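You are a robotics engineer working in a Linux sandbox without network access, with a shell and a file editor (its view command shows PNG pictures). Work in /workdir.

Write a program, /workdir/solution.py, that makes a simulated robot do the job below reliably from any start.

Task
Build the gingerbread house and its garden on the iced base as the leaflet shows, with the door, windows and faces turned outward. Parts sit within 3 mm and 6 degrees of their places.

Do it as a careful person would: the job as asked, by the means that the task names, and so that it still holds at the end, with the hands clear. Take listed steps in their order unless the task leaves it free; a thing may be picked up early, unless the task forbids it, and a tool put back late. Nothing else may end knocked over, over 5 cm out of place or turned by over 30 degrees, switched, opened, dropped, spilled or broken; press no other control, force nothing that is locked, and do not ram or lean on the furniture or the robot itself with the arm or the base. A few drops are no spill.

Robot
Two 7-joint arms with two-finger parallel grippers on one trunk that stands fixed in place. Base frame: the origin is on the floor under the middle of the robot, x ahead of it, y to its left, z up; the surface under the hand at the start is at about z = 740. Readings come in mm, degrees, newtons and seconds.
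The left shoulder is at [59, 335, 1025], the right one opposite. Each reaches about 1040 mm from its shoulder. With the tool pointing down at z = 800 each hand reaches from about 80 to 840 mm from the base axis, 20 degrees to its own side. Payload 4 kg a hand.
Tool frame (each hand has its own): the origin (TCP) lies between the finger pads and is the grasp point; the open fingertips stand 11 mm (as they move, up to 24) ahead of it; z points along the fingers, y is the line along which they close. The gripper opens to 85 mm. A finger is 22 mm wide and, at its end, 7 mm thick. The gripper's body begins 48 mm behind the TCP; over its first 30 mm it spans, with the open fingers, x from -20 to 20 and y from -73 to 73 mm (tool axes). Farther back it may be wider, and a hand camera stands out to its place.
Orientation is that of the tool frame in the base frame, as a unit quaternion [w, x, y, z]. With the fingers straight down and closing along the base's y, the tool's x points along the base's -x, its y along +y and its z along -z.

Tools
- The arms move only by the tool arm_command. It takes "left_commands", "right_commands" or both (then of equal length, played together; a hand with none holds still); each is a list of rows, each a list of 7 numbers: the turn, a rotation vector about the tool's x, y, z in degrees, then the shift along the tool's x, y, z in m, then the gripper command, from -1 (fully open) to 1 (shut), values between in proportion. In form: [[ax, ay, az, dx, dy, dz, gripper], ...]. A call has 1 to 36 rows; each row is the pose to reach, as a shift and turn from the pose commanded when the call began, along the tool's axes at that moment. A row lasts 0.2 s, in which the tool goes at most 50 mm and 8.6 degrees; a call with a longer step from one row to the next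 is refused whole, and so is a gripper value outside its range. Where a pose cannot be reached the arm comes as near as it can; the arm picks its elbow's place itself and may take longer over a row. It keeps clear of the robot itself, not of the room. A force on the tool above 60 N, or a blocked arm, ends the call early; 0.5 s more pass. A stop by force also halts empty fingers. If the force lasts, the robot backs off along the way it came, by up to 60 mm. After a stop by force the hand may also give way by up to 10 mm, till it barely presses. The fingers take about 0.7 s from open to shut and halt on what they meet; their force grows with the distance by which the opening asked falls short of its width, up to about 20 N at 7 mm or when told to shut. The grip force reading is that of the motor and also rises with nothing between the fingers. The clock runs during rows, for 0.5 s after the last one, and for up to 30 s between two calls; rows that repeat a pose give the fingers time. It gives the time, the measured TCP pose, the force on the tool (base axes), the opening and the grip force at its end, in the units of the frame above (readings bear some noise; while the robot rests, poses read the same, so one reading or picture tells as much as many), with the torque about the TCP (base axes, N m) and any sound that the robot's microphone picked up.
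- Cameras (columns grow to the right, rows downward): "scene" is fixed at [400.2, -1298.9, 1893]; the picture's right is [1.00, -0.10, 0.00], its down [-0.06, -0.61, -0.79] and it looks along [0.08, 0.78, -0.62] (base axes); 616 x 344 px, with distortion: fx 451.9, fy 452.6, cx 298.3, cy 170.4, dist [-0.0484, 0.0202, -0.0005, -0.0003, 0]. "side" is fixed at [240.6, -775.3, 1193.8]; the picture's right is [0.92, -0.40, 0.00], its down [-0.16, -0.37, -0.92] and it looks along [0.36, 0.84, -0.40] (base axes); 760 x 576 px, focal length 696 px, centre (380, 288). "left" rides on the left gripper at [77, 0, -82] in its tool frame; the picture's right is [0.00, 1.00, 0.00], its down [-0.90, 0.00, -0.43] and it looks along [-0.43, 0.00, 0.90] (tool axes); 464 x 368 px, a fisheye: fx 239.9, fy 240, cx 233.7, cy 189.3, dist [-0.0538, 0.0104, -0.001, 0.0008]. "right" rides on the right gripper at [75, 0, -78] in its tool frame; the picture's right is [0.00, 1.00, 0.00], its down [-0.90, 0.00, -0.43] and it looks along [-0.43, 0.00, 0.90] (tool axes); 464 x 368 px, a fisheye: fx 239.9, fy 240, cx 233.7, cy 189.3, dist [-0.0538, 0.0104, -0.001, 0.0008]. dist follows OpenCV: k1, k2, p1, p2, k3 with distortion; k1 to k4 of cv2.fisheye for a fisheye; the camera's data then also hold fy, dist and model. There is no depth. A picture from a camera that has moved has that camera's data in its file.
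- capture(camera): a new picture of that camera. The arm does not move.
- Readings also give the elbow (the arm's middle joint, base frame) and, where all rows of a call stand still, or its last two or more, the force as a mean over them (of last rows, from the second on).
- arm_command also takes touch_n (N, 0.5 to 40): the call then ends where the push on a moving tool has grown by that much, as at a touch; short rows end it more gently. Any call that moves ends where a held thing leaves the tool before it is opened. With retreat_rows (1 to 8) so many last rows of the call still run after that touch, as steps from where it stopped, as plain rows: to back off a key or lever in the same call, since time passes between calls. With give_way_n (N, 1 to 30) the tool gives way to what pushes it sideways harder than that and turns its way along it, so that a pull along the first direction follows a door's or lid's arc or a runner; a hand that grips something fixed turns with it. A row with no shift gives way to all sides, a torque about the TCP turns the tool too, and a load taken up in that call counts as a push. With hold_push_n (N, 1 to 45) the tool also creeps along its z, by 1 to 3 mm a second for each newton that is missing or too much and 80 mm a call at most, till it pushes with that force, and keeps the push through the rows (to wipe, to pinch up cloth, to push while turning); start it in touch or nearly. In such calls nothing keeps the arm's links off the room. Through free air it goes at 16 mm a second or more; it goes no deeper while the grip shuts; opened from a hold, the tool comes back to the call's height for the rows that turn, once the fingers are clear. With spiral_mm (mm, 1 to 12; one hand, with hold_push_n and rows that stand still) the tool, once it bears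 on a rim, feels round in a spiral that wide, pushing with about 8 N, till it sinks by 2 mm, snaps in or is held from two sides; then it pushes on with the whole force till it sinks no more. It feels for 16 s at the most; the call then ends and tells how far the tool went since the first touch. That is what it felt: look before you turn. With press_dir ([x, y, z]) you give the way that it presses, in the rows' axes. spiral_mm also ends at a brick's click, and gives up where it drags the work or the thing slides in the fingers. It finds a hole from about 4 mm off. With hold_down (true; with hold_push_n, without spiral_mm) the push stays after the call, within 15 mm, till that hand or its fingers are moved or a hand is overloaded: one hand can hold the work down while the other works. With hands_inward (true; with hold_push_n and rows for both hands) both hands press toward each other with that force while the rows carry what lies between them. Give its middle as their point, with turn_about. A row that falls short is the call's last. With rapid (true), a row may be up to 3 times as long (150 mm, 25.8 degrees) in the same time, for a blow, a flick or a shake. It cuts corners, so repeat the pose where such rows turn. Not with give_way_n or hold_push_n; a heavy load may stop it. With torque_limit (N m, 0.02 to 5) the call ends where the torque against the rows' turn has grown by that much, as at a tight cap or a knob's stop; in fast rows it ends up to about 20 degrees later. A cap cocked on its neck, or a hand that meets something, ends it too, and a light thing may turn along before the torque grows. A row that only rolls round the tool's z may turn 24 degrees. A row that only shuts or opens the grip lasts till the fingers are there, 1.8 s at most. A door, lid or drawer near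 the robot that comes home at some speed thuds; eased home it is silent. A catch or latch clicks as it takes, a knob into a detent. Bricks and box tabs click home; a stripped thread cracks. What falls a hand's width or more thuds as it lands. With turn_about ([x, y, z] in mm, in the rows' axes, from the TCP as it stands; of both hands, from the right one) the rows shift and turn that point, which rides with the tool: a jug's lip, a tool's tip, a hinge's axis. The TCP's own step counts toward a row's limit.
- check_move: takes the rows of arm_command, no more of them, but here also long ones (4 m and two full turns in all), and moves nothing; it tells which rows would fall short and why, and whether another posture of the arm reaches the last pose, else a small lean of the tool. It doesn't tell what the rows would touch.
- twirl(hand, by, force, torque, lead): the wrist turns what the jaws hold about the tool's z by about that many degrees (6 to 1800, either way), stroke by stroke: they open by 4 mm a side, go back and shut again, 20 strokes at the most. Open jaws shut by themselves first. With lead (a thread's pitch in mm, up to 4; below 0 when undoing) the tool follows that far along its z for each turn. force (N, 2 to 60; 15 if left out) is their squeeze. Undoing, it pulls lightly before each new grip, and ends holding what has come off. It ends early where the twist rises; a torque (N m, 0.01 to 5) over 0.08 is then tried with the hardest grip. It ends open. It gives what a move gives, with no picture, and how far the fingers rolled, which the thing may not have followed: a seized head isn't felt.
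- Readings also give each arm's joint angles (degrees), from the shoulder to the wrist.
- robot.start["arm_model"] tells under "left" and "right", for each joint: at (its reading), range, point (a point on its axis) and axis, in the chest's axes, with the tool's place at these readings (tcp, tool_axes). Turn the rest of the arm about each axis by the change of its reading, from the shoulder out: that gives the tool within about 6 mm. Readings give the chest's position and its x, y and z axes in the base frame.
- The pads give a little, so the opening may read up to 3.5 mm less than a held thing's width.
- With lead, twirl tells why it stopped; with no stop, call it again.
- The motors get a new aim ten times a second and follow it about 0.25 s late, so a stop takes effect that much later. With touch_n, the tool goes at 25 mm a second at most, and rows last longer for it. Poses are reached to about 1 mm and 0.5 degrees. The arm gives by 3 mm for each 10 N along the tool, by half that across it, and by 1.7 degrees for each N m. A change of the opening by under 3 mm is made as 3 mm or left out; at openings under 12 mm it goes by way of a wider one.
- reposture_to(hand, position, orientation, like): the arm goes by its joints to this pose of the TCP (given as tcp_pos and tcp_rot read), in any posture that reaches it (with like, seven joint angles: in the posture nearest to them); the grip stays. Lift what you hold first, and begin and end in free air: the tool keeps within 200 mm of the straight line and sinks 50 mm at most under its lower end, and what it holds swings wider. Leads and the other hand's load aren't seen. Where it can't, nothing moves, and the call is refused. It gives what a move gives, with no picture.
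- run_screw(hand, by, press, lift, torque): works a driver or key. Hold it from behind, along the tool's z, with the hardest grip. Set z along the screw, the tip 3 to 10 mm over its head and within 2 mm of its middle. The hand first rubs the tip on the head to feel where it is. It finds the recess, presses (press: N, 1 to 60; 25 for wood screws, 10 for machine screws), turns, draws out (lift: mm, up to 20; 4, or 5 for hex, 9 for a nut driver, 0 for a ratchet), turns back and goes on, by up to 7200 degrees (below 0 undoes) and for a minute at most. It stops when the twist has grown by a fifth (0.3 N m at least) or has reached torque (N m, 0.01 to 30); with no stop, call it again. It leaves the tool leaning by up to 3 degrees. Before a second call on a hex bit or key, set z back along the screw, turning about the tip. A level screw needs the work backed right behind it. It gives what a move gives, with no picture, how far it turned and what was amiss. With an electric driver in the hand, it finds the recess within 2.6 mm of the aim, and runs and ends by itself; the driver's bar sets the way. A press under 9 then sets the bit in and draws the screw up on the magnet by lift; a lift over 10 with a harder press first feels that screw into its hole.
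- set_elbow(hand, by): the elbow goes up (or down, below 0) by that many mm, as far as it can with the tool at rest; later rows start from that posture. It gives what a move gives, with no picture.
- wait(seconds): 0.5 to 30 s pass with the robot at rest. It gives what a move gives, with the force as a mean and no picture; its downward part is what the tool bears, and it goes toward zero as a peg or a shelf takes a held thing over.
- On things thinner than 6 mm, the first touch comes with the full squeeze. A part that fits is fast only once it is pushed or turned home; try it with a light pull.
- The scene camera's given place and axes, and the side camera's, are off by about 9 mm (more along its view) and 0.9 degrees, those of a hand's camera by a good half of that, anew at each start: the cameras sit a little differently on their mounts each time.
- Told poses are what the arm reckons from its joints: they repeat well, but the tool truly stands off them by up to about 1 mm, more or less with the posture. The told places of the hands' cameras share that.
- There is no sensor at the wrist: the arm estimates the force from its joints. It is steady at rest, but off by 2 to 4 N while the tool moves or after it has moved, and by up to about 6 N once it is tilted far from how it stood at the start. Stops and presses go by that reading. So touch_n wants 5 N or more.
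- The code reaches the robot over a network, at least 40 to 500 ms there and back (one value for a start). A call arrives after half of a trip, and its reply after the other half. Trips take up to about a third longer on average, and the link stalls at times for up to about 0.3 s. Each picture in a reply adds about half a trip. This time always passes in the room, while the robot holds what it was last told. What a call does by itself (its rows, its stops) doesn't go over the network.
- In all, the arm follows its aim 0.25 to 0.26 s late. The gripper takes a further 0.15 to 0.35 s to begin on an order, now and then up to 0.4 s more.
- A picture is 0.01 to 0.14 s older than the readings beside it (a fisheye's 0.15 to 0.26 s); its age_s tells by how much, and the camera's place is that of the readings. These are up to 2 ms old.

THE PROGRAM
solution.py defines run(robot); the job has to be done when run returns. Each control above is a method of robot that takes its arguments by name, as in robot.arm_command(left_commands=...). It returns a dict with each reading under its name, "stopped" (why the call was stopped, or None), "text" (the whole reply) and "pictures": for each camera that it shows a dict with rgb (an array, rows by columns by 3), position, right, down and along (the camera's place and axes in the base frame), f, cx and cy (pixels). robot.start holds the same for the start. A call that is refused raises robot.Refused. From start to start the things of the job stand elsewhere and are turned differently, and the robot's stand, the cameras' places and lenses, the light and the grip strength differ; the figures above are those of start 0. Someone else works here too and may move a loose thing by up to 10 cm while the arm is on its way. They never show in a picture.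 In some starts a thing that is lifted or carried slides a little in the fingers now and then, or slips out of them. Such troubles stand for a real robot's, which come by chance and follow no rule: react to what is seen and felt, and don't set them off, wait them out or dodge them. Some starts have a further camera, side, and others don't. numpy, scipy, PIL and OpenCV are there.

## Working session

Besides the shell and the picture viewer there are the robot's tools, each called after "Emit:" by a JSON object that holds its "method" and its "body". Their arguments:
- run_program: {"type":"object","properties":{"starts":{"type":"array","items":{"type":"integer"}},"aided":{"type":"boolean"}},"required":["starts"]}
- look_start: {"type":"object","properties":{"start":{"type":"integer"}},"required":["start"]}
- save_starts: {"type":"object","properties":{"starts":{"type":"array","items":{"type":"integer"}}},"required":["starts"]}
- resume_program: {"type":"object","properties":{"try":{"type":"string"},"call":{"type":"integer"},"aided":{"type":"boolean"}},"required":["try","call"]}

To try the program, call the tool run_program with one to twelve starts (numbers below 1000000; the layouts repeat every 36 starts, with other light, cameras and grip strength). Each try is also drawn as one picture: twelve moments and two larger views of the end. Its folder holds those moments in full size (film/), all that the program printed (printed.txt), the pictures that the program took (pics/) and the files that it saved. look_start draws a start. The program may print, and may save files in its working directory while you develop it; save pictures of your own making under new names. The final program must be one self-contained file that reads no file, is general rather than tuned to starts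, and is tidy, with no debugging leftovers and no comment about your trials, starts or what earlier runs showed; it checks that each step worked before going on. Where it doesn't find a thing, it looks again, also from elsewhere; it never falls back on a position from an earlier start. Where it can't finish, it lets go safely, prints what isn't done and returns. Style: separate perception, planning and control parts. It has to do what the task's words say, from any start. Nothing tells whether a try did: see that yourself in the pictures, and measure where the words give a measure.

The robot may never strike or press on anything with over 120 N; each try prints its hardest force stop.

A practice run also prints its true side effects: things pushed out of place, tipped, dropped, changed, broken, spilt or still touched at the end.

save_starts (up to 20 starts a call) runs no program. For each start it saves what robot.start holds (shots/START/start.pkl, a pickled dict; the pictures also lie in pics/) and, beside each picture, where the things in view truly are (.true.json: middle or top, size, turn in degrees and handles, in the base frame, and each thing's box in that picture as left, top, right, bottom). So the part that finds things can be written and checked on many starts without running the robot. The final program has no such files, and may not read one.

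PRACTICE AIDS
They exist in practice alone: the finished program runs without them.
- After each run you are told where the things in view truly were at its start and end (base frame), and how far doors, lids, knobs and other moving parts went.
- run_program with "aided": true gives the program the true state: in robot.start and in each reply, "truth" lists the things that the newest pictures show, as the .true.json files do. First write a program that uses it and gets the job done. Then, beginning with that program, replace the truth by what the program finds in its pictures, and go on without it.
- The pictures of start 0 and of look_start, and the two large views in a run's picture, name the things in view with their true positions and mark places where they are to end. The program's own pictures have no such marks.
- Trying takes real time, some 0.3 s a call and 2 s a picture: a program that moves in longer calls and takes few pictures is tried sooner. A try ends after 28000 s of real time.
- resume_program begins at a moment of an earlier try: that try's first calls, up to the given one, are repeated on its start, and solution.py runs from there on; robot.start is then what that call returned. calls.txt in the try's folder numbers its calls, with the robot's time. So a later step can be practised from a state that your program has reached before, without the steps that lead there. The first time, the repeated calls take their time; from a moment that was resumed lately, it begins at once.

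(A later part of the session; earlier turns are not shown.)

```bash
cd /workdir && wc src/*.py && cat src/6_job.py
```

```text
   280   1421  10895 src/1_geometry.py
   178   1363   9115 src/2_kit.py
   630   4240  33681 src/3_perception.py
   610   4458  32611 src/4_planning.py
   163    829   7682 src/5_control.py
   456   2386  22584 src/6_job.py
  2317  14697 116568 total
# =====================================================================================
# The job
# =====================================================================================

NOWHERE = frame(x=-5000)
NUDGES = [(0, 0), (0, 0), (1.8, 0), (-1.8, 0), (0, 1.4), (0, -1.4)]
CALIBRATION_VIEWS = [(160, 130), (70, 65), (130, 0), (70, -65), (110, -130)]
LOOKOUTS = [(500, 210), (680, 100), (420, 400), (680, 380), (380, 60), (810, 280)]


def persist(action, tries):
    """Does an action, and again after each setback."""
    for _ in range(tries):
        try:
            return action()
        except Setback as setback:
            reason = str(setback)
            print("Setback: %s." % reason)
    raise Trouble(reason)


class Builder:
    def __init__(self, robot):
        readings = dict(robot.start)
        self.arms = {side: Arm(robot, side, readings) for side in SHOULDERS}
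        self.arms["left"].other, self.arms["right"].other = self.arms["right"], self.arms["left"]
        self.scene, self.steps, self.filled = Scene(), leaflet_steps(), {}
        self.origin = None, None    # where the part in the hand came from
        self.misplaced = None       # a part and its place, while it is being set again
        self.base = self.scene.add(Thing("base", BASE, NOWHERE))
        for name, contents in RACK_CONTENTS.items():
            rack = self.scene.add(Thing(name, RACK, NOWHERE))
            for entry in contents:
                self.scene.add(Thing(*entry, rack))
        for name, model in (("first roof", ROOF), ("second roof", ROOF), ("leaflet", LEAFLET)):
            self.scene.add(Thing(name, model, NOWHERE))
        self.stick = self.scene.add(Thing("peppermint stick", STICK, NOWHERE))

    # ---- Looking

    def use(self, side):
        """Gives one arm, with the other out of its way."""
        arm = self.arms[side]
        self.park(arm.other)
        if arm.read("joint angles")[1] < 0 and not arm.load:
            self.park(arm)
        return arm

    def park(self, arm):
        spot = np.array([440.0, 620.0 * arm.sign, 1070.0])
        if norm(arm.pose[:3, 3] - spot) > 30:
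            arm.travel(tool_pose(arm.side, spot, -UP, np.clip(arm.twist, -140, 140)), self.scene)
        if not arm.load:
            arm.reset_posture()

    def look_at(self, side, target, distance, twist_angle=None, tilt=(0.0, 0.0, 0.0)):
        arm = self.use(side)
        twist_angle = np.clip(arm.twist, -140, 140) if twist_angle is None else twist_angle
        arm.travel(gaze(side, target, distance, twist_angle, tilt), self.scene, None if arm.load else 85.0)
        return arm.look()

    def look_around(self, near):
        """Pictures of the whole table, one by one, beginning near a point."""
        spots = [np.array([x, y * sign, TABLE_Z]) for x, y in LOOKOUTS for sign in (1, -1)]
        for spot in sorted(spots, key=lambda spot: norm(spot - near)):
            yield self.look_at(nearer_side(spot), spot, 260, 0.0 if spot[0] > 750 else None)

    def views_of(self, arm, part, count):
        """Pictures of a part from several sides, one by one."""
        for pose in itertools.islice(viewpoints(self.scene, arm.side, arm.twist, part), count):
            with contextlib.suppress(Trouble):
                arm.travel(pose, self.scene, 85.0)
            yield arm.look()

    def search(self, thing):
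        """Finds a thing that lies on the table."""
        if thing is not self.stick and thing.model not in FOOTPRINTS:
            raise Trouble("the %s has fallen over" % thing.name)
        for view in self.look_around(thing.pose[:3, 3]):
            if (self.spot_stick([view]) if thing is self.stick else self.spot_roof(view, thing) if thing.model is ROOF
                    else locate(self.scene, [view], thing)):
                return
        raise Trouble("the %s was not found" % thing.name)

    def search_if_lost(self, thing):
        if not in_work_area(thing.pose[:3, 3]):
            self.search(thing)

    def spot_stick(self, views):
        pose = (find_trapped_stick if lies_on_stick(self.base) else find_stick)(self.scene, views)
        if pose is not None:
            same_way = pose[:3, 0] @ self.stick.pose[:3, 0] > 0
            self.stick.put(pose if same_way else along_line(pose[:3, 3], -pose[:3, 0]), None)
        return pose is not None

    def spot_roof(self, view, roof):
        """Looks for a roof in a picture, and measures it from two more sides if it is there."""
        before, pose = roof.pose, find_roof(self.scene, view, roof)
        if pose is None:
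            return False
        roof.put(pose, None)
        views = [view, *self.views_of(self.use(nearer_side(pose[:3, 3])), roof, 2)]
        fit = self.scene.fit(views, roof, ANYHOW, (10, 5, 3, 2))
        roof.put(fit.change @ pose if fit.score > 0.5 else before, None)
        return fit.score > 0.5

    def raise_hands(self):
        for arm in sorted(self.arms.values(), key=lambda arm: arm.sign * arm.pose[1, 3]):
            arm.travel(tool_pose(arm.side, np.array([500.0, 210.0 * arm.sign, 1160.0]), -UP, 145.0 * arm.sign), self.scene)

    def survey(self):
        """Finds all things from high above, then works out the errors of arms and cameras at the base."""
        self.raise_hands()
        overviews = [arm.look() for arm in self.arms.values()]
        things = [thing for thing in self.scene if thing.model in FOOTPRINTS]
        for thing in [thing for thing in things if not locate(self.scene, overviews, thing) and thing.model is not ROOF]:
            self.search(thing)
        views = [self.look_at(side, self.base.pose[:3, 3], distance, angle * self.arms[side].sign, 0.25 * direction(90 + 144 * k))
                 for side in ("right", "left") for k, (distance, angle) in enumerate(CALIBRATION_VIEWS)]
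        before = [(arm.calibration, arm.calibration.values) for arm in self.arms.values()]
        calibrate(views + overviews, self.scene, False)
        if min(calibrate(views + overviews, self.scene, not lies_on_stick(self.base))[:len(views)]) < 0.5:
            for calibration, values in before:
                calibration.values = values
            raise Setback("the base could not be measured")
        for thing in things[1:]:
            locate(self.scene, overviews, thing)
            self.search_if_lost(thing)
            thing.put(on_table(thing.model, thing.pose), None)
        self.stick.put(NOWHERE, None)
        self.spot_stick(views + overviews)

    def anchor_base(self):
        """Measures the base anew after it has moved."""
        self.search(self.base)
        side = min(self.arms, key=lambda side: self.arms[side].load is not None)
        views = [self.look_at(side, self.base.pose[:3, 3], 190, angle) for angle in (-70, 70)]
        if not confirm(self.scene, views, self.base):
            raise Setback("the base does not keep still")

    def sight(self, view, part):
        """Refits a part that is to be picked up. Tells whether it was seen."""
        if part is self.stick:
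            return self.spot_stick([view])
        support = part.parent or part
        if support is not self.base and not confirm(self.scene, [view], support):
            return False
        if part.parent:
            sigma = IN_HOLE if part.model is CANE else IN_SLOT if support is self.base else IN_RACK
            fit = self.scene.fit([view], part, sigma, (12, 6, 3, 2))
            part.correct(fit.change)
            return fit.score > 0.3
        return True

    # ---- Handling

    def pick(self, pick):
        """Takes hold of a part."""
        arm, part, hold = self.use(pick.side), pick.part, pick.hold
        tip = np.array([0.0, 0.0, fingertip(hold.wide)])

        def above(rise):
            tool = pick.tool(pick.lean, rise)
            return within_reach(arm.side, tool, apply(tool, tip))

        expected = part.pose
        arm.travel(above(55), self.scene, pick.opening(pick.lean))
        if not self.sight(arm.look(), part):
            self.search(part.parent or part)
            raise Setback("the %s was not in its place" % part.name)
        if max(gap(expected, part.pose)) > 12:
            raise Setback("the %s has moved" % part.name)
        if pick.opening(pick.lean) > arm.asked + 3:
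            arm.grip(pick.opening(pick.lean))
        arm.follow([above(40)], 15)
        if arm.follow([above(rise) for rise in (25, 15, 0)], 3.5, touch_n=TOUCH):
            arm.follow([above(rise) for rise in (15, 25, 55)], 10)
            raise Setback("the hand touched something at the %s" % part.name)
        if arm.asked > hold.wide + 3:
            arm.grip(hold.wide)
        if not arm.grasp(hold):
            arm.follow([above(rise) for rise in (15, 25, 55)], 10)
            raise Setback("the hand missed the %s" % part.name)
        error = to_step(inverse(arm.pose) @ pick.tool(pick.lean)) * (1, 0, 1, 0, 1, 0)
        self.origin = part.parent, part.local
        part.parent, part.local, arm.load = arm, from_step(error) @ inverse(hold.tool), part

    def seat(self, plan, support):
        """Where the held part is let go."""
        return (support.pose if support else np.eye(4)) @ plan.goal @ plan.place.release

    def watch(self, plan, support):
        """Measures the held part and what it goes into, with the hand's own camera. False if the base is not there."""
        arm, part = self.arms[plan.pick.side], plan.pick.part
        view = arm.look()
        if support is self.base and not register(self.scene, view):
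            return False
        if plan.pick.hold.by_faces:
            part.correct(self.scene.fit([view], part, SIDEWAYS, (6, 3, 2), arm.pose @ frame(z=12)).change)
            measure_edge_on(self.scene, view, part, arm.pose, SLIPS)
        else:
            measure_in_hand(self.scene, view, part, arm.pose)
        if part.model is CANE and support is self.base:
            measure_stem(self.scene, view, part)
        return True

    def line_up(self, plan, support):
        """Holds the part over its place and measures both, again if they were far from where they were thought to be."""
        arm, part = self.arms[plan.pick.side], plan.pick.part
        for _ in range(4):
            hover = self.seat(plan, support) @ plan.hover
            if strain(arm.side, hover @ inverse(part.local)) > 1.08:
                raise Setback("the %s has slid too far in the hand" % part.name)
            if max(gap(part.pose, hover)) > 12:
                self.use(arm.side).travel(hover @ inverse(part.local), self.scene)
            else:
                arm.follow([hover @ inverse(part.local)], 5)
            if not self.watch(plan, support):
                self.anchor_base()
            elif gap(part.pose, self.seat(plan, support) @ plan.hover)[0] < 4:
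                return

    def went_in(self, plan, goal):
        """Tells whether the held part is well into its place. One that missed has slid up between the fingers."""
        arm, part, seen = self.arms[plan.pick.side], plan.pick.part, True
        if plan.pick.hold.by_faces:
            measure_edge_on(self.scene, arm.look(), part, arm.pose, RISES)
        elif part.model is not STICK:
            seen = measure_rise(self.scene, arm.look(), part)
        return (inverse(goal) @ part.pose)[2, 3] < (0.6 if seen else 0.25) * min(plan.place.depth, TAB_DEPTH)

    def put(self, plan, support):
        """Brings the held part to its place and lets go once it is in."""
        arm, part, place = self.arms[plan.pick.side], plan.pick.part, plan.place
        for nudge in NUDGES:
            self.line_up(plan, support)
            goal, held = self.seat(plan, support) @ frame(*nudge), part.local
            arm.follow([goal @ plan.over(place.depth + rise) @ inverse(held) for rise in (HOVER, 3)], 5)
            way = [(goal @ plan.over(rise) - part.pose)[:3, 3] for rise in (place.entry + 1, 0)]
            arm.shift(way, 2.5, touch_n=TOUCH)
            stop = (inverse(goal) @ part.pose)[2, 3]
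            if self.went_in(plan, goal):
                return self.let_go(plan.pick, support)
            part.local = held @ frame(z=np.clip(max(place.entry, TAB_DEPTH) + 2 - stop, 0, (inverse(held) @ part.local)[2, 3]))
            arm.shift([goal[:3, 2] * (place.depth + HOVER - (inverse(goal) @ part.pose)[2, 3])], 5)
        raise Setback("the %s does not go in" % part.name)

    def let_go(self, pick, support):
        arm = self.arms[pick.side]
        away = arm.unload(support).pose[:3, :3] @ pick.hold.way_out
        arm.grip(pick.hold.loose)
        back = shifted(arm.pose, away * 50)
        arm.follow([shifted(arm.pose, away * 25), within_reach(arm.side, back, back[:3, 3])], 10)

    def spin(self, cane, angle):
        """Turns a cane in its hole."""
        pick, support = spinning_pick(self.scene, cane, angle), cane.parent
        if pick is None:
            raise Setback("the %s cannot be turned" % cane.name)
        self.pick(pick)
        self.arms[pick.side].follow([spun(cane.pose, part) @ inverse(cane.local) for part in np.linspace(0, angle, 13)[1:]], 5)
        self.let_go(pick, support)

    def carry(self, plan, support):
        """Takes a part to a place, or back to where it was if that fails."""
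        arm, part = self.arms[plan.pick.side], plan.pick.part
        try:
            if plan.pick.spin:
                self.spin(part, plan.pick.spin)
                plan.pick.spin = 0
            self.pick(plan.pick)
            arm.carry_off(self.seat(plan, support) @ plan.hover @ inverse(part.local), self.scene)
            self.put(plan, support)
        except Dropped:
            self.search(part)
            raise
        except Trouble:
            origin, local = self.origin
            with contextlib.suppress(Trouble):
                if arm.load:
                    self.put(Plan(plan.pick, Place("old place", part.model, [local]), local), origin)
            if arm.load:
                self.set_down(arm)
                raise Trouble("the %s had to be laid aside" % part.name) from None
            raise

    def set_down(self, arm):
        """Lowers a part that can go nowhere onto a free spot of the table, or else onto what lies under it."""
        def drop():
            return UP * (TABLE_Z - apply(arm.load.pose, arm.load.model.cloud)[:, 2].min())

        with contextlib.suppress(Trouble):
            across = (parking_places(self.scene, np.zeros(3))[0].poses[0] - arm.load.pose)[:3, 3] * (1, 1, 0)
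            arm.travel(shifted(arm.pose, across + drop() + UP * 25), self.scene)
        with contextlib.suppress(Trouble):
            if arm.load:
                arm.shift([drop()], 3.5, touch_n=TOUCH)
                arm.unload(None)
            arm.grip(arm.opening + 12)
            arm.shift([UP * 40], 8)

    def sightings(self, plan):
        """Looks at a part that was let go from up to three sides, one by one. Gives its pose on the base each time it is seen."""
        arm, part, before = self.use(plan.pick.side), plan.pick.part, self.base.pose
        part.put(before @ plan.goal, self.base)
        for view in self.views_of(arm, part, 3):
            seen = register(self.scene, view) and measure(self.scene, view, part, ROD_LET_GO.get(part.model, LET_GO))
            found, part.local = part.local, plan.goal
            if max(gap(before, self.base.pose)) < 3:      # so small a change is the arm's error rather than the base's
                self.base.put(before, None)
            if seen:
                yield found

    def check(self, plan, looks=3):
        """Tells whether a part that was let go sits in its place; None if it cannot be seen."""
        errors = []
        for pose in itertools.islice(self.sightings(plan), looks):
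            if plan.place.accepts(plan.goal, pose):
                return True
            errors.append(to_step(inverse(plan.goal) @ pose))
        if not errors:
            return None
        plan.pick.part.local = plan.goal @ from_step(np.median(errors, axis=0))
        return False

    def centre_stick(self, plan):
        """Checks the stick on the ridge, and pushes it true by an end where need be."""
        for _ in range(2):
            if (verdict := self.check(plan, 1)) is not False:
                break
            side, start, shift = end_push(self.stick, self.base.pose @ plan.goal)
            arm, back = self.use(side), -4 * unit(shift)
            with contextlib.suppress(Setback):
                arm.travel(shifted(start, UP * 25), self.scene, 0.0)
                arm.follow([start, shifted(start, shift)], 3.5, touch_n=TOUCH)
                arm.shift([back, back + UP * 25], 6)
        else:
            verdict = self.check(plan)
        if verdict is None and any(self.spot_stick([view]) for view in self.look_around(self.base.pose[:3, 3])):
            raise Setback("the stick has fallen off the ridge")
        return verdict

    def move_base(self, move):
        """Moves the base over the table and measures it anew."""
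        if move is None:
            raise Trouble("the base cannot be moved")
        hands, before = [(self.arms[side], tool) for side, tool in move.tools.items()], self.base.pose
        arm, line = self.use(hands[0][0].side), unit(move.shift)
        if len(hands) == 2:
            self.park(arm)
        for hand, tool in hands:
            above = shifted(tool, UP * 40)
            hand.travel(within_reach(hand.side, above, above[:3, 3]), self.scene, 85.0)
        if register(self.scene, arm.look()) and max(gap(before, self.base.pose)) < 3:
            if not any(hand.follow([shifted(tool, UP * 20), tool], 4, touch_n=TOUCH) for hand, tool in hands):
                if len(hands) == 2:
                    arm.heave(move.shift)
                else:
                    arm.shift([move.shift + line * Move.GAP], 5, touch_n=2 * TOUCH)
                self.base.put(shifted(before, line * ((arm.pose - hands[0][1])[:3, 3] @ line - Move.GAP)), None)
            for hand, tool in hands:
                back = 6 * unit((tool - before)[:3, 3] * (1, 1, 0)) * (len(hands) == 1)
                hand.shift([back, back + UP * 25], 6)
        persist(self.anchor_base if self.filled else self.survey, 3)

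    # ---- The steps

    def level_base(self):
        """Gets the stick from under the base, if it lies there."""
        poses = []
        for _ in range(12):
            if not lies_on_stick(self.base):
                return
            poses.append(self.base.pose)
            self.move_base(move := baring_move(self.scene, poses))
            if len(move.tools) == 1:
                poses.clear()
        raise Trouble("the stick cannot be got from under the base")

    def make_room(self):
        """Moves the stick out of the way, and the base to where all its places are within reach."""
        for _ in range(5):
            with contextlib.suppress(Trouble):      # a stick that cannot be seen yet is not in the way
                self.search_if_lost(self.stick)
            push = reaching_push(self.scene, self.open_steps(), [self.stick])
            shift = push.shift if push else np.zeros(3)
            if min(stick_margins(self.scene, shift)) < STICK_ROOM:
                if plan := parking_plan(self.scene, shift, picks_for(self.scene, self.stick)):
                    self.carry(plan, None)
                elif stick_margins(self.scene, shift)[2] < 30:
                    push = freeing_push(self.scene)
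            if push is None:
                return
            self.move_base(push)

    def best_plan(self, parts, places):
        """The plan to begin with, or None. A part that has fallen onto something may be in the way, so it goes first."""
        plans = step_plans(self.scene, parts, places, self.base.pose)
        found = [plan for limit in (1.0, 1.035) for _, plan in pair_up(plans, self.base.pose, limit) if plan]
        return max(found, key=lambda plan: plan.pick.part.parent is None and plan.pick.part.pose[2, 3] > TABLE_Z + 4, default=None)

    def fill_next(self):
        """Fills one of the places of the first step that is not done."""
        places, used = self.open_steps()[0], self.filled.values()
        parts = [thing for thing in self.scene if thing.model is places[0].model and thing.name not in used]
        parts, places = self.misplaced or (parts, places)
        self.search_if_lost(parts[0])
        if relay := relay_plan(self.scene, parts[0]):
            self.carry(relay, parts[0].parent)
        plan = self.best_plan(parts, places)
        if plan is None:
            if self.misplaced and parts[0].parent is self.base:
                return self.tick_off(parts[0], places[0], False)
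            if parts[0] is self.stick:
                self.make_room()
            elif push := reaching_push(self.scene, self.open_steps()):
                self.move_base(push)
            raise Setback("the %s is out of reach" % places[0].name)
        part, place = plan.pick.part, plan.place
        self.carry(plan, self.base)
        verdict = self.centre_stick(plan) if part is self.stick else self.check(plan)
        if verdict is False and part is not self.stick and not self.misplaced:
            self.misplaced = [part], [place]
            raise Setback("the %s does not sit in its place" % place.name)
        if verdict is None and part.model not in ROD_LET_GO:
            raise Trouble("the %s is not seen in its place" % place.name)
        self.tick_off(part, place, verdict)

    def tick_off(self, part, place, confirmed):
        if not confirmed:
            print("The %s could not be confirmed in its place." % place.name)
        self.filled[place.name], self.misplaced = part.name, None

    def open_steps(self):
        steps = ([place for place in places if place.name not in self.filled] for places in self.steps)
        return [places for places in steps if places]

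    def build(self):
        try:
            persist(self.survey, 3)
            persist(self.level_base, 6)
            persist(self.make_room, 5)
            while self.open_steps():
                persist(self.fill_next, 6)
        except Exception as trouble:    # whatever stops the job, the hands end empty and clear
            missing = [place.name for places in self.open_steps() for place in places]
            print("Stopped: %s. Not done: %s." % (trouble, ", ".join(missing)))
            for arm in self.arms.values():
                if arm.load:
                    self.set_down(arm)
        with contextlib.suppress(Trouble):
            self.raise_hands()


def run(robot):
    Builder(robot).build()
```

```bash
cd /workdir && cat src/4_planning.py
```

```text
# =====================================================================================
# Planning
# =====================================================================================

SHOULDERS = {"left": np.array([59.0, 335.0, 1025.0]), "right": np.array([59.0, -335.0, 1025.0])}
UPPER_ARM, FOREARM, WRIST = 421.0, 314.5, 309.5
MAX_REACH, MAX_TWIST = 726.0, 162.0
FINGERS_DOWN = frame(ry=180)
NEAR_EDGE = 275.0       # nothing is moved nearer to the robot than this, lest it leave the table
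STICK_ROOM = 85.0       # the stick can be picked up beside the house from this distance to the base
HOVER = 10.0     # how far a held part stays from everything while it is lined up


class Trouble(Exception):
    """A step did not work or cannot be done."""


def nearer_side(point):
    return "left" if point[1] > 0 else "right"


def forearm(side, point, axis):
    """The forearm's direction and the wrist's distance from the shoulder, for a TCP and a tool axis."""
    reach = point - WRIST * axis - SHOULDERS[side]
    line, distance = unit(reach), np.clip(norm(reach, axis=-1, keepdims=True), 200.0, 733.0)
    along = (UPPER_ARM ** 2 - FOREARM ** 2 + distance ** 2) / (2 * distance)
    across = unit(np.cross(UP, line))
    elbow = unit(np.cross(line, across) + across * (0.3 if side == "left" else -0.3))
    return unit(line * (distance - along) - elbow * np.sqrt(UPPER_ARM ** 2 - along ** 2)), norm(reach, axis=-1)


def tool_pose(side, point, axis, twist_angle):
    """The pose with this TCP and tool axis in which the last joint stands at about this angle."""
    y = unit(np.cross(axis, forearm(side, point, axis)[0]))
    return make_pose(np.c_[np.cross(y, axis), y, axis], point) @ frame(rz=twist_angle)


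def posture(side, poses):
    """For tool poses: the wrist's distance from the shoulder, its bend and its twist."""
    x, y, axis, point = np.moveaxis(poses[..., :3, :], -1, 0)
    arm, distance = forearm(side, point, axis)
    bend = np.arccos(np.clip(dot(arm, axis), -1, 1))
    return distance, np.degrees(bend), np.degrees(np.arctan2(-dot(arm, y), dot(arm, x)))


def twist(side, poses):
    return posture(side, poses)[2]


def strain(side, poses):
    """How near the arm is to its limits in tool poses; over 1 is out of reach."""
    distance, bend, turn = posture(side, poses)
    near_trunk = np.maximum(420 - poses[..., 0, 3] + WRIST * poses[..., 0, 2], 0) / 220
    return np.max(np.abs([(distance - 540) / (MAX_REACH - 540), (bend - 62) / 50, turn / MAX_TWIST, near_trunk]), axis=0)


def within_reach(side, pose, pivot, limit=MAX_REACH):
    """The pose, leaned about a point toward the shoulder as far as the arm's length needs."""
    for _ in range(8):
        wrist = pose[:3, 3] - WRIST * pose[:3, 2]
        excess = norm(wrist - SHOULDERS[side]) - limit
        if excess < 0.1:
            break
        axis = np.cross(unit(wrist - SHOULDERS[side]), wrist - pivot)
        pose = turned(pose, unit(axis) * min(math.degrees(excess / norm(axis)), 10.0), pivot)
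    return pose


def gaze(side, target, distance, twist_angle, tilt=(0.0, 0.0, 0.0)):
    """A tool pose that points down at a target from a distance, so that its camera has it in clear view."""
    axis = unit(0.15 * unit(target - SHOULDERS[side]) - UP + tilt)
    leaned = within_reach(side, tool_pose(side, target - axis * distance, axis, 0.0), target, 700.0)
    return tool_pose(side, leaned[:3, 3], leaned[:3, 2], twist_angle)


def clearance(boxes, pose, cloud):
    """The distance of boxes, given in the frame of a pose, from the table and from a cloud of points."""
    free = (np.minimum(boxes[:, 0] * pose[2, :3], boxes[:, 1] * pose[2, :3]).sum(1) + pose[2, 3]).min() - TABLE_Z
    free, points = min(free, 20.0), pose[:3, :3].T @ (cloud - pose[:3, 3]).T
    points = points[:, ((points > boxes.min((0, 1))[:, None] - 20) & (points < boxes.max((0, 1))[:, None] + 20)).all(0)]
    beyond = np.maximum(np.maximum(boxes[:, 0, :, None] - points, points - boxes[:, 1, :, None]), 0)
    return min(free, math.sqrt((beyond ** 2).sum(1).min(initial=np.inf)))


def raised(side, course, length, start, end, openings, load, cloud, low=False):
    """Poses along a course (the pose at a share of the way and a height), raised until the hand and its load are clear."""
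    boxes = np.r_[finger_boxes(min(openings)), hand_boxes(max(openings))]
    pivot = UP * fingertip(min(openings)) if load is None else load.local[:3, 3]

    def room(pose):
        free = clearance(boxes, pose, cloud)
        return free if load is None else min(free, clearance(load.model.bounds[None], pose @ load.local, cloud) + 6 * low)

    ends = [(pose[:3, 3], room(pose)) for pose in (start, end)]

    @functools.cache
    def station(share, z):
        """The pose there, and whether it is too near to something."""
        pose = course(share, z)
        pose = within_reach(side, pose, apply(pose, pivot), MAX_REACH + 3)
        return pose, room(pose) < min([18.0] + [0.7 * free - 0.5 + 0.2 * norm(pose[:3, 3] - at) for at, free in ends])

    shares = np.linspace(0, 1, 2 + int(length / 12))
    heights = np.interp(shares, (0, 1), (start[2, 3], end[2, 3]))
    if load:
        heights[1:-1] = heights.min() + (0 if low else 20)
    for _ in range(45):
        heights = np.max(heights - length * np.abs(shares - shares[:, None]) * (2 if low else 1), axis=1)
        poses, tight = zip(*map(station, shares, heights))
        if not any(tight):
            return [*poses, end]
        heights += 8 * np.array(tight)
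    raise Trouble("no clear way for the %s hand" % side)


def route(side, start, start_twist, end, openings, load, cloud):
    """The straight way from start to end, over what stands between them."""
    turn = twist(side, end) - start_twist

    def course(share, z):
        axis, point = (start + (end - start) * share)[:3, 2:].T
        return tool_pose(side, np.r_[point[:2], z], unit(axis), start_twist + turn * share)

    length = norm((end - start)[:2, 3]) + 1.5 * abs(turn) + 100 * norm((end - start)[:3, 2])
    return raised(side, course, length, start, end, openings, load, cloud)


def low_route(side, start, start_twist, end, openings, load, cloud):
    """The way that holds a load high, where a fall would break it, for the shortest time.

    The load stays level and is turned on its way to a point beside its goal. It is tilted at the last.
    """
    first, last = start @ load.local, end @ load.local
    turn = start_twist - twist(side, end)
    turn += (heading(last) - heading(first) - turn + 180) % 360 - 180
    tilts = [to_step(inverse(level(pose)) @ pose) for pose in (first, last)]
    across = unit(np.cross(UP, (last - first)[:3, 3]))

    def by_way_of(aside, bulge):
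        corner = norm((shifted(last, aside) - first)[:2, 3]) + abs(turn) + abs(bulge) + 1
        length = corner + norm(aside)

        def course(share, z):
            early, late = min(share * length / corner, 1.0), smooth(1 - (1 - share) * length / max(norm(aside), 110))
            point = (first[:3, 3] + (last - first)[:3, 3] * early + across * bulge * math.sin(math.pi * early)
                     + aside * np.interp(share * length, (0, corner, length), (0, 1, 0)))
            pose = frame(*point, rz=heading(first) + turn * early) @ from_step(tilts[0] * (1 - early) + tilts[1] * late)
            pose = pose @ inverse(load.local)
            return shifted(pose, UP * (z - pose[2, 3]))

        return raised(side, course, length, start, end, openings, load, cloud, True)

    def risk(way):
        tools = np.array(even_steps(way, 10.0, 2.8))
        loads = (tools @ load.local)[:, :3, 3]
        if strain(side, tools).max() > 1.04 or loads[:, 0].min() < min(loads[0, 0] - 1, NEAR_EDGE + 20):
            return np.inf
        return sum(0.05 + smooth((z - TABLE_Z - 25) / 80) for z in loads[:, 2])

    def ranked(asides, bulges):
        found = []
        for aside, bulge in itertools.product(asides, bulges):
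            with contextlib.suppress(Trouble):
                found.append((risk(way := by_way_of(aside, bulge)), way, aside))
        return sorted(found, key=lambda entry: entry[0])

    def has_room(aside):
        waiting = frame(*(last[:3, 3] + aside)[:2], TABLE_Z + 35, rz=heading(last))
        return unit(aside) @ unit((last - first)[:3, 3]) < 0.8 and clearance(load.model.bounds[None], waiting, cloud) > 5

    plain = ranked(filter(has_room, (direction(angle) * size for angle in range(0, 360, 30) for size in (60, 105, 150, 195))), [0])
    bent = ranked([aside for _, _, aside in plain[:4]], (-100, -50, 50, 100))
    return min([route(side, start, start_twist, end, openings, load, cloud)] + [way for _, way, _ in plain[:1] + bent[:1]], key=risk)


def viewpoints(scene, side, twist_now, part):
    """Poses from which a hand's camera sees a cookie face on or a rod from above, the best first and each from another side."""
    target = apply(part.pose, part.model.middle)
    normal = part.pose[:3, 2] if part.model in (ROOF, STICK, CANE) else part.pose[:3, 1]
    cloud, others = scene.cloud(), solids_of([thing for thing in scene if thing is not part])
    axes = [-direction(turn) * direction(tilt)[1] - UP * direction(tilt)[0] for turn in range(0, 360, 30) for tilt in (10, 28)]
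    poses = np.array([tool_pose(side, target - axis * distance, axis, angle)
                      for axis in axes for distance in (110, 150) for angle in range(-135, 136, 45)])
    poses = poses[strain(side, poses) < 0.95]
    eyes, points = poses[:, :3, :3] @ CAMERA + poses[:, :3, 3], apply(part.pose, part.model.cloud[::5])
    seen = (first_hits(others, eye, points - eye)[0] > 0.99 for eye in eyes)
    worth = (np.abs(unit(eyes - target) @ normal) * [share.mean() for share in seen]
             - norm(eyes - target, axis=1) / 1000 - np.abs(twist(side, poses) - twist_now) / 1500)
    taken = []
    for k in np.argsort(-worth):
        if all(norm(eyes[k] - eye) > 110 for eye in taken) and clearance(hand_boxes(85), poses[k], cloud) >= 20:
            taken.append(eyes[k])
            yield poses[k]


class Hold:
    """A way to hold a thing: the tool's pose in the thing's frame and the openings that go with it.

    The open hand comes and goes along the thing's z, or along its own axis if 'axial'. Where the grip is
    less than 'firm' (N), the fingers close again and farther by 'more' (mm).
    """

    def __init__(self, anchor, depth, width, squeezed, play, cost, leans=(0,), axial=False, firm=1.7, more=0.08):
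        self.tool = anchor @ FINGERS_DOWN @ frame(z=depth - fingertip(width))
        self.way_out = anchor[:3, 2] if axial else UP
        self.width, self.squeezed, self.firm, self.more = width, squeezed, firm, more
        self.cost, self.leans = cost, np.array(leans)
        self.wide, self.loose, self.by_faces = width + 2 * play, width + play, width == 7


def face_hold(anchor, cost):
    """A cookie by its faces. It breaks in a harder grip, and it may be leaned in its slot for reach."""
    return Hold(anchor, 12, 7, 6.8, 8, cost, (0, -3, 3, -6, 6))


def cookie_holds(*anchors):
    """With the hand tilted in the cookie's plane."""
    return [face_hold(frame(x, 0, z, ry=tilt) @ frame(rz=flip), abs(tilt) / 35 + abs(x) / 12)
            for x, z in anchors for tilt in (0, -12, 12, -24, 24, -35, 35) for flip in (0, 180)]


def peg_holds():
    """A gable by one of its pegs, which lets the hand lean far out of its plane."""
    x, z = on_slope(31, 2)
    return [Hold(frame(rz=turn) @ frame(x, 0, z, ry=PITCH) @ frame(rx=tilt, z=abs(tilt) / 16) @ frame(rz=flip),
                 0, 18, 17.0, 6, 12, axial=True, firm=3.0, more=0.25)
            for turn in (0, 180) for tilt in (-24, -14, 14, 24) for flip in (-90, 90)]


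def branch_holds():
    """By the branches on one side, which leaves room for the forked tree."""
    return [face_hold(frame(rz=turn) @ frame(7 + direction(tilt) @ (11, 12, 0), 0, 60 - tilt / 4, ry=tilt) @ frame(rz=flip), tilt / 35)
            for turn in (0, 180) for tilt in (0, 12, 24, 35) for flip in (0, 180)]


def tip_holds():
    """A tree by the tips of its top branches, which lets the hand lean far out of its plane."""
    return [Hold(frame(z=57, rx=tilt) @ frame(rz=turn), 10, 41, 39.6, 6, 4 + abs(tilt) / 35)
            for tilt in (-15, 15, -25, 25, -35, 35) for turn in (-90, 90)]


def knob_holds():
    """By the knob, with the lowest corner of the fingers just clear of the roof."""
    return [Hold(frame(z=8 + np.abs(direction(tilt)) @ (12, 11, 0), ry=tilt, rz=turn), 12, 19.2, 17.8, 8, abs(tilt) / 40,
                 firm=3.5, more=0.15)
            for turn in range(0, 360, 30) for tilt in (0, -14, 14, -27, 27, -40, 40)]


def cane_holds():
    """Across the hook, which keeps the hand slim toward the house."""
    return [Hold(frame(10.2, shift, 57 - abs(tilt) / 9, rx=tilt) @ frame(rz=turn), 12, 29, 24.5, 6,
                 abs(tilt) / 35 + abs(shift) / 12)
            for shift in (0, -6, 6) for tilt in (0, -12, 12, -24, 24, -35, 35) for turn in (-90, 90)]


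def stick_holds():
    """From above, with the lowest corner of the fingers just under the stick's axis. Best with an end under the camera."""
    holds = [Hold(frame(x + 7 * np.sign(tilt), 0, 11 * abs(direction(tilt)[1]) - 3.4, ry=tilt) @ frame(rz=flip),
                  0, 10, 7.2, 7, abs(tilt) / 4 + abs(x) / 20)
             for x in (0, -25, 25, -50, 50) for tilt in (0, -12, 12, -24, 24) for flip in (0, 180)]
    for hold in holds:
        hold.cost += 0 if 42 < abs(apply(hold.tool, CAMERA)[0]) < 130 else 3
    return holds


HOLDS = {DOOR_GABLE: cookie_holds((0, 103)) + peg_holds(), WINDOW_GABLE: cookie_holds((0, 103)) + peg_holds(),
         WALL: cookie_holds((0, 62)), FENCE: cookie_holds((0, 24), (-12, 24), (12, 24), (-24, 24), (24, 24)),
         MAN: cookie_holds((0, 57)), SNOWMAN: cookie_holds((0, 47)), FORKED_TREE: cookie_holds((0, 58)) + tip_holds(),
         POINTED_TREE: branch_holds() + tip_holds(), ROOF: knob_holds(), CANE: cane_holds(), STICK: stick_holds()}


class Place:
    """Where a part belongs: its equally good poses, and its way there along its own z.

    The part is clear of all at 'depth' above its seat, meets what guides it at 'entry', and is let
    go at 'drop' above its seat. It may be seen off by 'slack' (mm sideways, degrees of tilt and of turn).
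    It is lined up 'aside' along its y, where it shows against the icing rather than against its slot.
    """

    def __init__(self, name, model, poses, depth=TAB_DEPTH, entry=TAB_DEPTH, drop=0.0, slack=(4, 6, 6), aside=0.0):
        self.name, self.model, self.poses, self.release = name, model, poses, frame(z=drop)
        self.depth, self.entry, self.slack, self.aside = depth, entry, slack, aside

    def accepts(self, goal, pose):
        middle = frame(*self.model.middle)
        error = to_step(inverse(goal @ middle) @ pose @ middle)
        return bool(np.less((norm(error[:2]), norm(error[3:5]), abs(error[5])), self.slack).all() and -4 < error[2] < 2.5)


def leaflet_steps():
< truncated lines 291-331 >
...< self.cost:
                    self.cost, self.lean, self.twist = cost, hold.leans[k], twist(side, tools[k, 0])

    def tool(self, lean, rise=0.0):
        start = along_line(*self.part.pose[:3, [3, 0]].T) if len(self.hold.leans) > 1 else spun(self.part.pose, self.spin)
        return start @ frame(rx=lean) @ frame(*self.hold.way_out * rise) @ self.hold.tool

    def opening(self, lean):
        """Wide enough to pass the top of a part that does not yet lean as the hand does."""
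        if len(self.hold.leans) == 1:
            return self.hold.wide
        top = apply(inverse(self.tool(lean)) @ self.part.pose, (0, 0, self.part.model.bounds[1, 2]))
        return self.hold.wide + 2 * abs(top[1])


class Plan:
    """A pick, and the pose of a place to which it brings the part.

    A cane's tip is steered along the camera's line of sight, so that it does not matter how far
    off the tip is. The roof must not stand in that line.
    """

    def __init__(self, pick, place, goal):
        self.pick, self.place, self.goal, self.cost = pick, place, goal, pick.cost
        eye = apply(pick.hold.tool, CAMERA)
        self.slope = eye * (1, 1, 0) / (eye[2] + TAB_DEPTH) * (place.model is CANE)
        self.hover = shifted(self.over(place.depth + HOVER), (0, place.aside, 0) - 4 * unit(self.slope))
        self.tools = np.array([goal @ place.release @ pose @ pick.hold.tool for pose in (np.eye(4), self.hover)])
        toward_house = goal[1, :3] @ self.slope
        self.cost += np.inf if toward_house > 0.22 else 2.0 * (toward_house > -0.2 and place.model is CANE)

    def over(self, rise):
        """The part's pose on its way down, relative to where it is let go."""
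        return frame(*(UP * rise + self.slope * max(rise - self.place.entry - 1, 0)))


def picks_for(scene, part):
    """The ways to take a part that touch nothing else."""
    cloud = scene.cloud(without=[part])
    cloud = cloud[norm(cloud - part.pose[:3, 3], axis=1) < 300]
    spins = (0, -90, 90) if part.model is CANE and part.parent.model is RACK else (0,)
    picks = (Pick(side, part, hold, cloud, spin) for side in SHOULDERS for hold in HOLDS[part.model] for spin in spins)
    return [pick for pick in picks if pick.cost < np.inf]


def spinning_pick(scene, cane, angle):
    """The best way to hold a cane for a spin in its hole, or None."""
    cloud = scene.cloud(without=[cane])

    def cost(pick):
        way = np.array([turned(pick.tool(0), UP * angle * share, cane.pose[:3, 3]) for share in (0.25, 0.5, 0.75, 1.0)])
        return pick.cost + strain_cost(pick.side, way) + crowding_cost(way, pick.hold.loose, cloud) + 99 * (abs(pick.twist - angle) > 170)

    return min((pick for pick in picks_for(scene, cane) if not pick.spin and cost(pick) < np.inf), key=cost, default=None)


def crossing_cost(scene, roof, goal):
    """The cost of the tall things, other than the house, between a roof and the front of its eave."""
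    cloud = scene.cloud(without=scene.family(scene["base"]) + [roof])
    way = np.linspace(roof.pose[:3, 3], goal[:3, 3] + direction(heading(goal)) * 130, 12)
    return np.mean([(cloud[norm((cloud - point)[:, :2], axis=1) < 100, 2] - TABLE_Z - 20).max(initial=0) for point in way]) / 6


def step_plans(scene, parts, places, origin):
    """The plans for each pair of a part and a place, whose poses are given in the frame 'origin'."""
    plans = {}
    for part in parts:
        cloud, picks = scene.cloud(without=[part]), picks_for(scene, part)
        for place in places:
            near = cloud[norm(cloud - (origin @ place.poses[0])[:3, 3], axis=1) < 300]
            plans[part, place] = [Plan(pick, place, goal) for pick in picks for goal in place.poses]
            crossing = crossing_cost(scene, part, origin @ place.poses[0]) if part.model is ROOF else 0.0
            for plan in (plan for plan in plans[part, place] if plan.cost < np.inf):
                plan.cost += crowding_cost(origin @ plan.tools, plan.pick.hold.loose, near) + crossing
    return plans


def cheapest(plans, origin, limit):
    """The cost of the best of some plans, with the reach at the place, and that plan. 99 stands for none."""
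    best = (99.0, None)
    for side in SHOULDERS:
        own = [plan for plan in plans if plan.pick.side == side and plan.cost < np.inf]
        if own:
            tools = origin @ np.array([plan.tools for plan in own])
            turning = np.abs(twist(side, tools[:, 0]) - [plan.pick.twist for plan in own]) / 400
            costs = strain_cost(side, tools, limit) + turning + [plan.cost for plan in own]
            best = min(best, (costs.min(), own[costs.argmin()]), key=lambda entry: entry[0])
    return best


def pair_up(plans, origin, limit=1.0):
    """Pairs like parts with their places at the least cost. Gives the costs and plans, cheapest first."""
    parts, places = (list(dict.fromkeys(keys)) for keys in zip(*plans))
    best = {pair: cheapest(options, origin, limit) for pair, options in plans.items()}
    pairings = [[best[pair] for pair in zip(order, places)] for order in itertools.permutations(parts)]
    return sorted(min(pairings, key=lambda pairing: sum(cost for cost, _ in pairing)), key=lambda entry: entry[0])


def relay_plan(scene, part):
    """The plan that moves the rear gable up into the slot that the other has left, if it is too far off to be taken by its faces."""
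    place = Place("nearer slot", WINDOW_GABLE, [RACK_CONTENTS["wall rack"][1][2]])
    if part.model is not WINDOW_GABLE or part.parent.model is not RACK or gap(part.local, place.poses[0])[0] < 20:
        return None
    plans = step_plans(scene, [part], [place], part.parent.pose)[part, place]
    return None if any(plan.pick.hold.by_faces for plan in plans) else cheapest(plans, part.parent.pose, 1.0)[1]


def forecast(scene, steps):
    """The plans of all steps, each made as if those before were done and the base stood free."""
    scene, result = scene.copy(), []
    base = scene["base"]
    base.put(shifted(level(base.pose), (0, 3000, 0)), None)
    for places in steps:
        parts = [thing for thing in scene if thing.model is places[0].model and thing.parent is not base]
        if relay := relay_plan(scene, parts[0]):
            parts[0].local = relay.goal
        if places[0].model is not STICK:
            result.append(step_plans(scene, parts, places, base.pose))
        for part, place in zip(parts, places):
            part.put(base.pose @ place.poses[0], base)
    return result


class Move:
    """A shift of the base by open fingers behind its edges: one hand pushes it, two hands lift it between them."""

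    GAP = 7.0

    def __init__(self, tools, shift):
        self.tools, self.shift = tools, shift


def edge_tools(base, turn, skew, tilts):
    """Tool poses behind the edge that faces away from a side of the base, for a push through its middle at a skew."""
    depth, width = BASE_SIZE[:2] if turn % 180 == 0 else BASE_SIZE[1::-1]
    along = np.clip(-depth / 2 * math.tan(math.radians(skew)), 56 - width / 2, width / 2 - 56)
    edge = base.pose @ frame(rz=turn) @ frame(-depth / 2, along)
    for deepest, tilt, flip in itertools.product((12.0, 7.5, 4.5), tilts, (0, 180)):
        c, s = direction(tilt)[:2]
        drop = deepest - 11 * abs(s)
        foot = level(edge) @ frame(-Move.GAP - (11 + max(s, 0) * drop) / c, 0, -drop, ry=tilt)
        yield foot @ frame(rz=flip) @ FINGERS_DOWN @ frame(z=-fingertip(85))


class Leeway:
    """How far the base, and a hand at its edge, can be shifted without touching anything else."""

    def __init__(self, scene, ignored=()):
        self.base, self.everything = scene["base"], scene.cloud(without=ignored)
        self.cloud = scene.cloud(without=scene.family(self.base) + [scene["peppermint stick"]])
        around = [thing for thing in scene if thing.parent is None and thing.model not in (BASE, STICK)]
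        self.feet = [apply(thing.pose, thing.model.cloud[thing.model.cloud[:, 2] < 30]) for thing in around]

    def of_base(self, line):
        """Ever longer shifts along a line."""
        needed = [min(margin(BASE, self.base.pose, foot) - 1, 15) for foot in self.feet]
        nearest = apply(self.base.pose, BASE.cloud)[:, 0].min()

        def free(shift):
            return (all(margin(BASE, shifted(self.base.pose, shift), foot) >= need for foot, need in zip(self.feet, needed))
                    and nearest + shift[0] >= min(nearest, NEAR_EDGE))

        return list(itertools.takewhile(free, np.outer(np.arange(12, 200, 12), line)))

    def of_hand(self, sides, tools, shifts):
        """The hand and its pose that go along with the most of these shifts, and those shifts."""
        best = ((0, 0.0), None, None)
        for side, tool in itertools.product(sides, [tool for tool in tools if clearance(hand_boxes(85), tool, self.everything) > 1]):
            way = [tool] + [shifted(tool, shift + unit(shift) * Move.GAP) for shift in shifts]
            way = list(itertools.takewhile(lambda pose: strain(side, pose) < 1 and clearance(hand_boxes(85), pose, self.cloud) > 3, way))
            if way:
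                cost = strain_cost(side, np.array(way)) + slant(tool @ FINGERS_DOWN) / 35 + tool[2, 3] / 4
                best = max(best, ((len(way) - 1, -cost), side, tool), key=lambda option: option[0])
        return {best[1]: best[2]}, shifts[:best[0][0]]


def pushes(scene, ignored=()):
    """The straight pushes of the base by one hand."""
    leeway, base = Leeway(scene, ignored), scene["base"]
    for turn, skew in itertools.product(range(0, 360, 90), range(-27, 28, 9)):
        tools, shifts = leeway.of_hand(SHOULDERS, edge_tools(base, turn, skew, (0, 12, -12, 24, -24, 35)),
                                       leeway.of_base(direction(heading(base.pose) + turn + skew)))
        yield from (Move(tools, shift) for shift in shifts)


def lifts(scene):
    """The straight moves of the base between both hands."""
    leeway, base = Leeway(scene), scene["base"]
    to_the_right = max(range(0, 360, 90), key=lambda turn: -direction(heading(base.pose) + turn)[1])
    for line in map(direction, range(0, 360, 12)):
        tools, shifts = {}, leeway.of_base(line)
        for side, turn in zip(SHOULDERS, (to_the_right, to_the_right + 180)):
            tool, shifts = leeway.of_hand([side], edge_tools(base, turn, 0, (0, -12)), shifts)
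            tools.update(tool)
        yield from (Move(tools, shift) for shift in shifts)


def reaching_push(scene, steps, ignored=()):
    """The push that best brings the places of some steps within reach; None if they are, or if none helps."""
    plans, origin = forecast(scene, steps), level(scene["base"].pose)

    def cost(shift):
        return sum(cost for step in plans for cost, _ in pair_up(step, shifted(origin, shift), 0.99)) + norm(shift) / 15

    if (now := cost(np.zeros(3))) < 99:
        return None
    push = min(pushes(scene, ignored), key=lambda push: cost(push.shift), default=None)
    return push if push and cost(push.shift) < now - 50 else None


def stick_margins(scene, shift):
    """How far the stick is from the base at the start, the middle and the end of a shift."""
    stick = stick_axis(scene["peppermint stick"].pose)
    return [margin(BASE, shifted(scene["base"].pose, shift * share), stick) for share in (0, 0.5, 1)]


def freeing_push(scene):
    """A short push of the base away from the stick, or else one that shoves the stick a little, to make room for that."""
    options = [(stick_margins(scene, push.shift)[2], push) for push in pushes(scene)]
    wanted = 60 if any(free > 28 for free, _ in options) else -30
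    return min(options, key=lambda option: abs(option[0] - wanted) + (norm(option[1].shift) + option[1].shift[0]) / 8,
               default=(0, None))[1]


def baring_move(scene, bases):
    """The move that is likeliest to get the base off the stick, given the poses that the base has had on it.

    The stick stays behind when the base is lifted. Where no lift is promising, the base is pushed
    uphill, which rolls the stick along for half of the way and so makes room for one.
    """
    seen = scene["peppermint stick"].pose
    sticks, weights = (stick_axis(seen)[None], np.ones(1)) if in_work_area(seen[:3, 3]) else hidden_sticks(bases)

    def worth(shift):
        points = apply(inverse(shifted(level(bases[-1]), shift)), sticks)
        depths = (np.array(BASE_SIZE[:2]) / 2 - np.abs(points[..., :2])).min(2).max(1)
        return weights @ ((depths < -5) - np.maximum(depths, -30) / 150)

    lift = max(lifts(scene), key=lambda move: worth(move.shift), default=None)
    if lift and worth(lift.shift) > worth(np.zeros(3)) + 0.3:
        return lift
    return max(pushes(scene), key=lambda push: worth(-push.shift / 2) - norm(push.shift) / 1000, default=lift)


def end_push(stick, goal):
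    """The hand, its first pose and the shift with which shut fingers push the stick along the ridge to its goal."""
    off = (inverse(goal) @ stick.pose)[0, 3]
    outward = goal[:3, 0] * np.sign(off)
    corner, shift = goal[:3, 3] + outward * STICK_LENGTH / 2 + UP * 3, -outward * (abs(off) + 6)
    upright = [frame(*corner + outward * 11, rz=heading(goal) + flip) @ FINGERS_DOWN @ frame(z=-fingertip(0)) for flip in (0, 180)]
    side, tool = min(((side, within_reach(side, tool, corner, MAX_REACH - 25)) for side in SHOULDERS for tool in upright),
                     key=lambda option: strain(*option) + slant(option[1] @ FINGERS_DOWN) / 20)
    return side, shifted(tool, -shift), shift


def parking_places(scene, shift):
    """Free spots on the table for the stick, clear of the base's way, the best first."""
    base = scene["base"]
    cloud = np.vstack([scene.cloud(without=[scene["peppermint stick"]])[::2]]
                      + [apply(shifted(base.pose, shift * share), BASE.cloud[::3]) for share in (0.5, 1)])

    def worth(spot):
        from_base = min(margin(BASE, shifted(base.pose, step), stick_axis(spot)) for step in (0, shift))
        effort = min(strain(side, spot @ hold.tool) for side in SHOULDERS for hold in HOLDS[STICK][:2])
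        return (min(margin(STICK, spot, cloud), 45) + min(from_base, STICK_ROOM + 10)
                - norm(spot[:2, 3] - (480, 0)) / 30 - 300 * max(effort - 0.9, 0))

    spots = [frame(x, y, TABLE_Z + STICK_RADIUS, rz=turn) for x in range(340, 741, 25) for y in range(-400, 401, 40)
             for turn in (0, 45, 90, 135)]
    spots = sorted((spot for spot in spots if stick_axis(spot)[:, 0].min() > NEAR_EDGE + 15), key=worth, reverse=True)
    return [Place("free spot", STICK, [spot, spot @ frame(rz=180)], 20, 3, 0.5) for spot in spots[:40]]


def parking_plan(scene, shift, picks):
    """The plan that brings the stick to the best free spot with one of some picks, or None."""
    for place in parking_places(scene, shift):
        if plan := cheapest([Plan(pick, place, goal) for pick in picks for goal in place.poses], np.eye(4), 0.95)[1]:
            return plan
    return None
```

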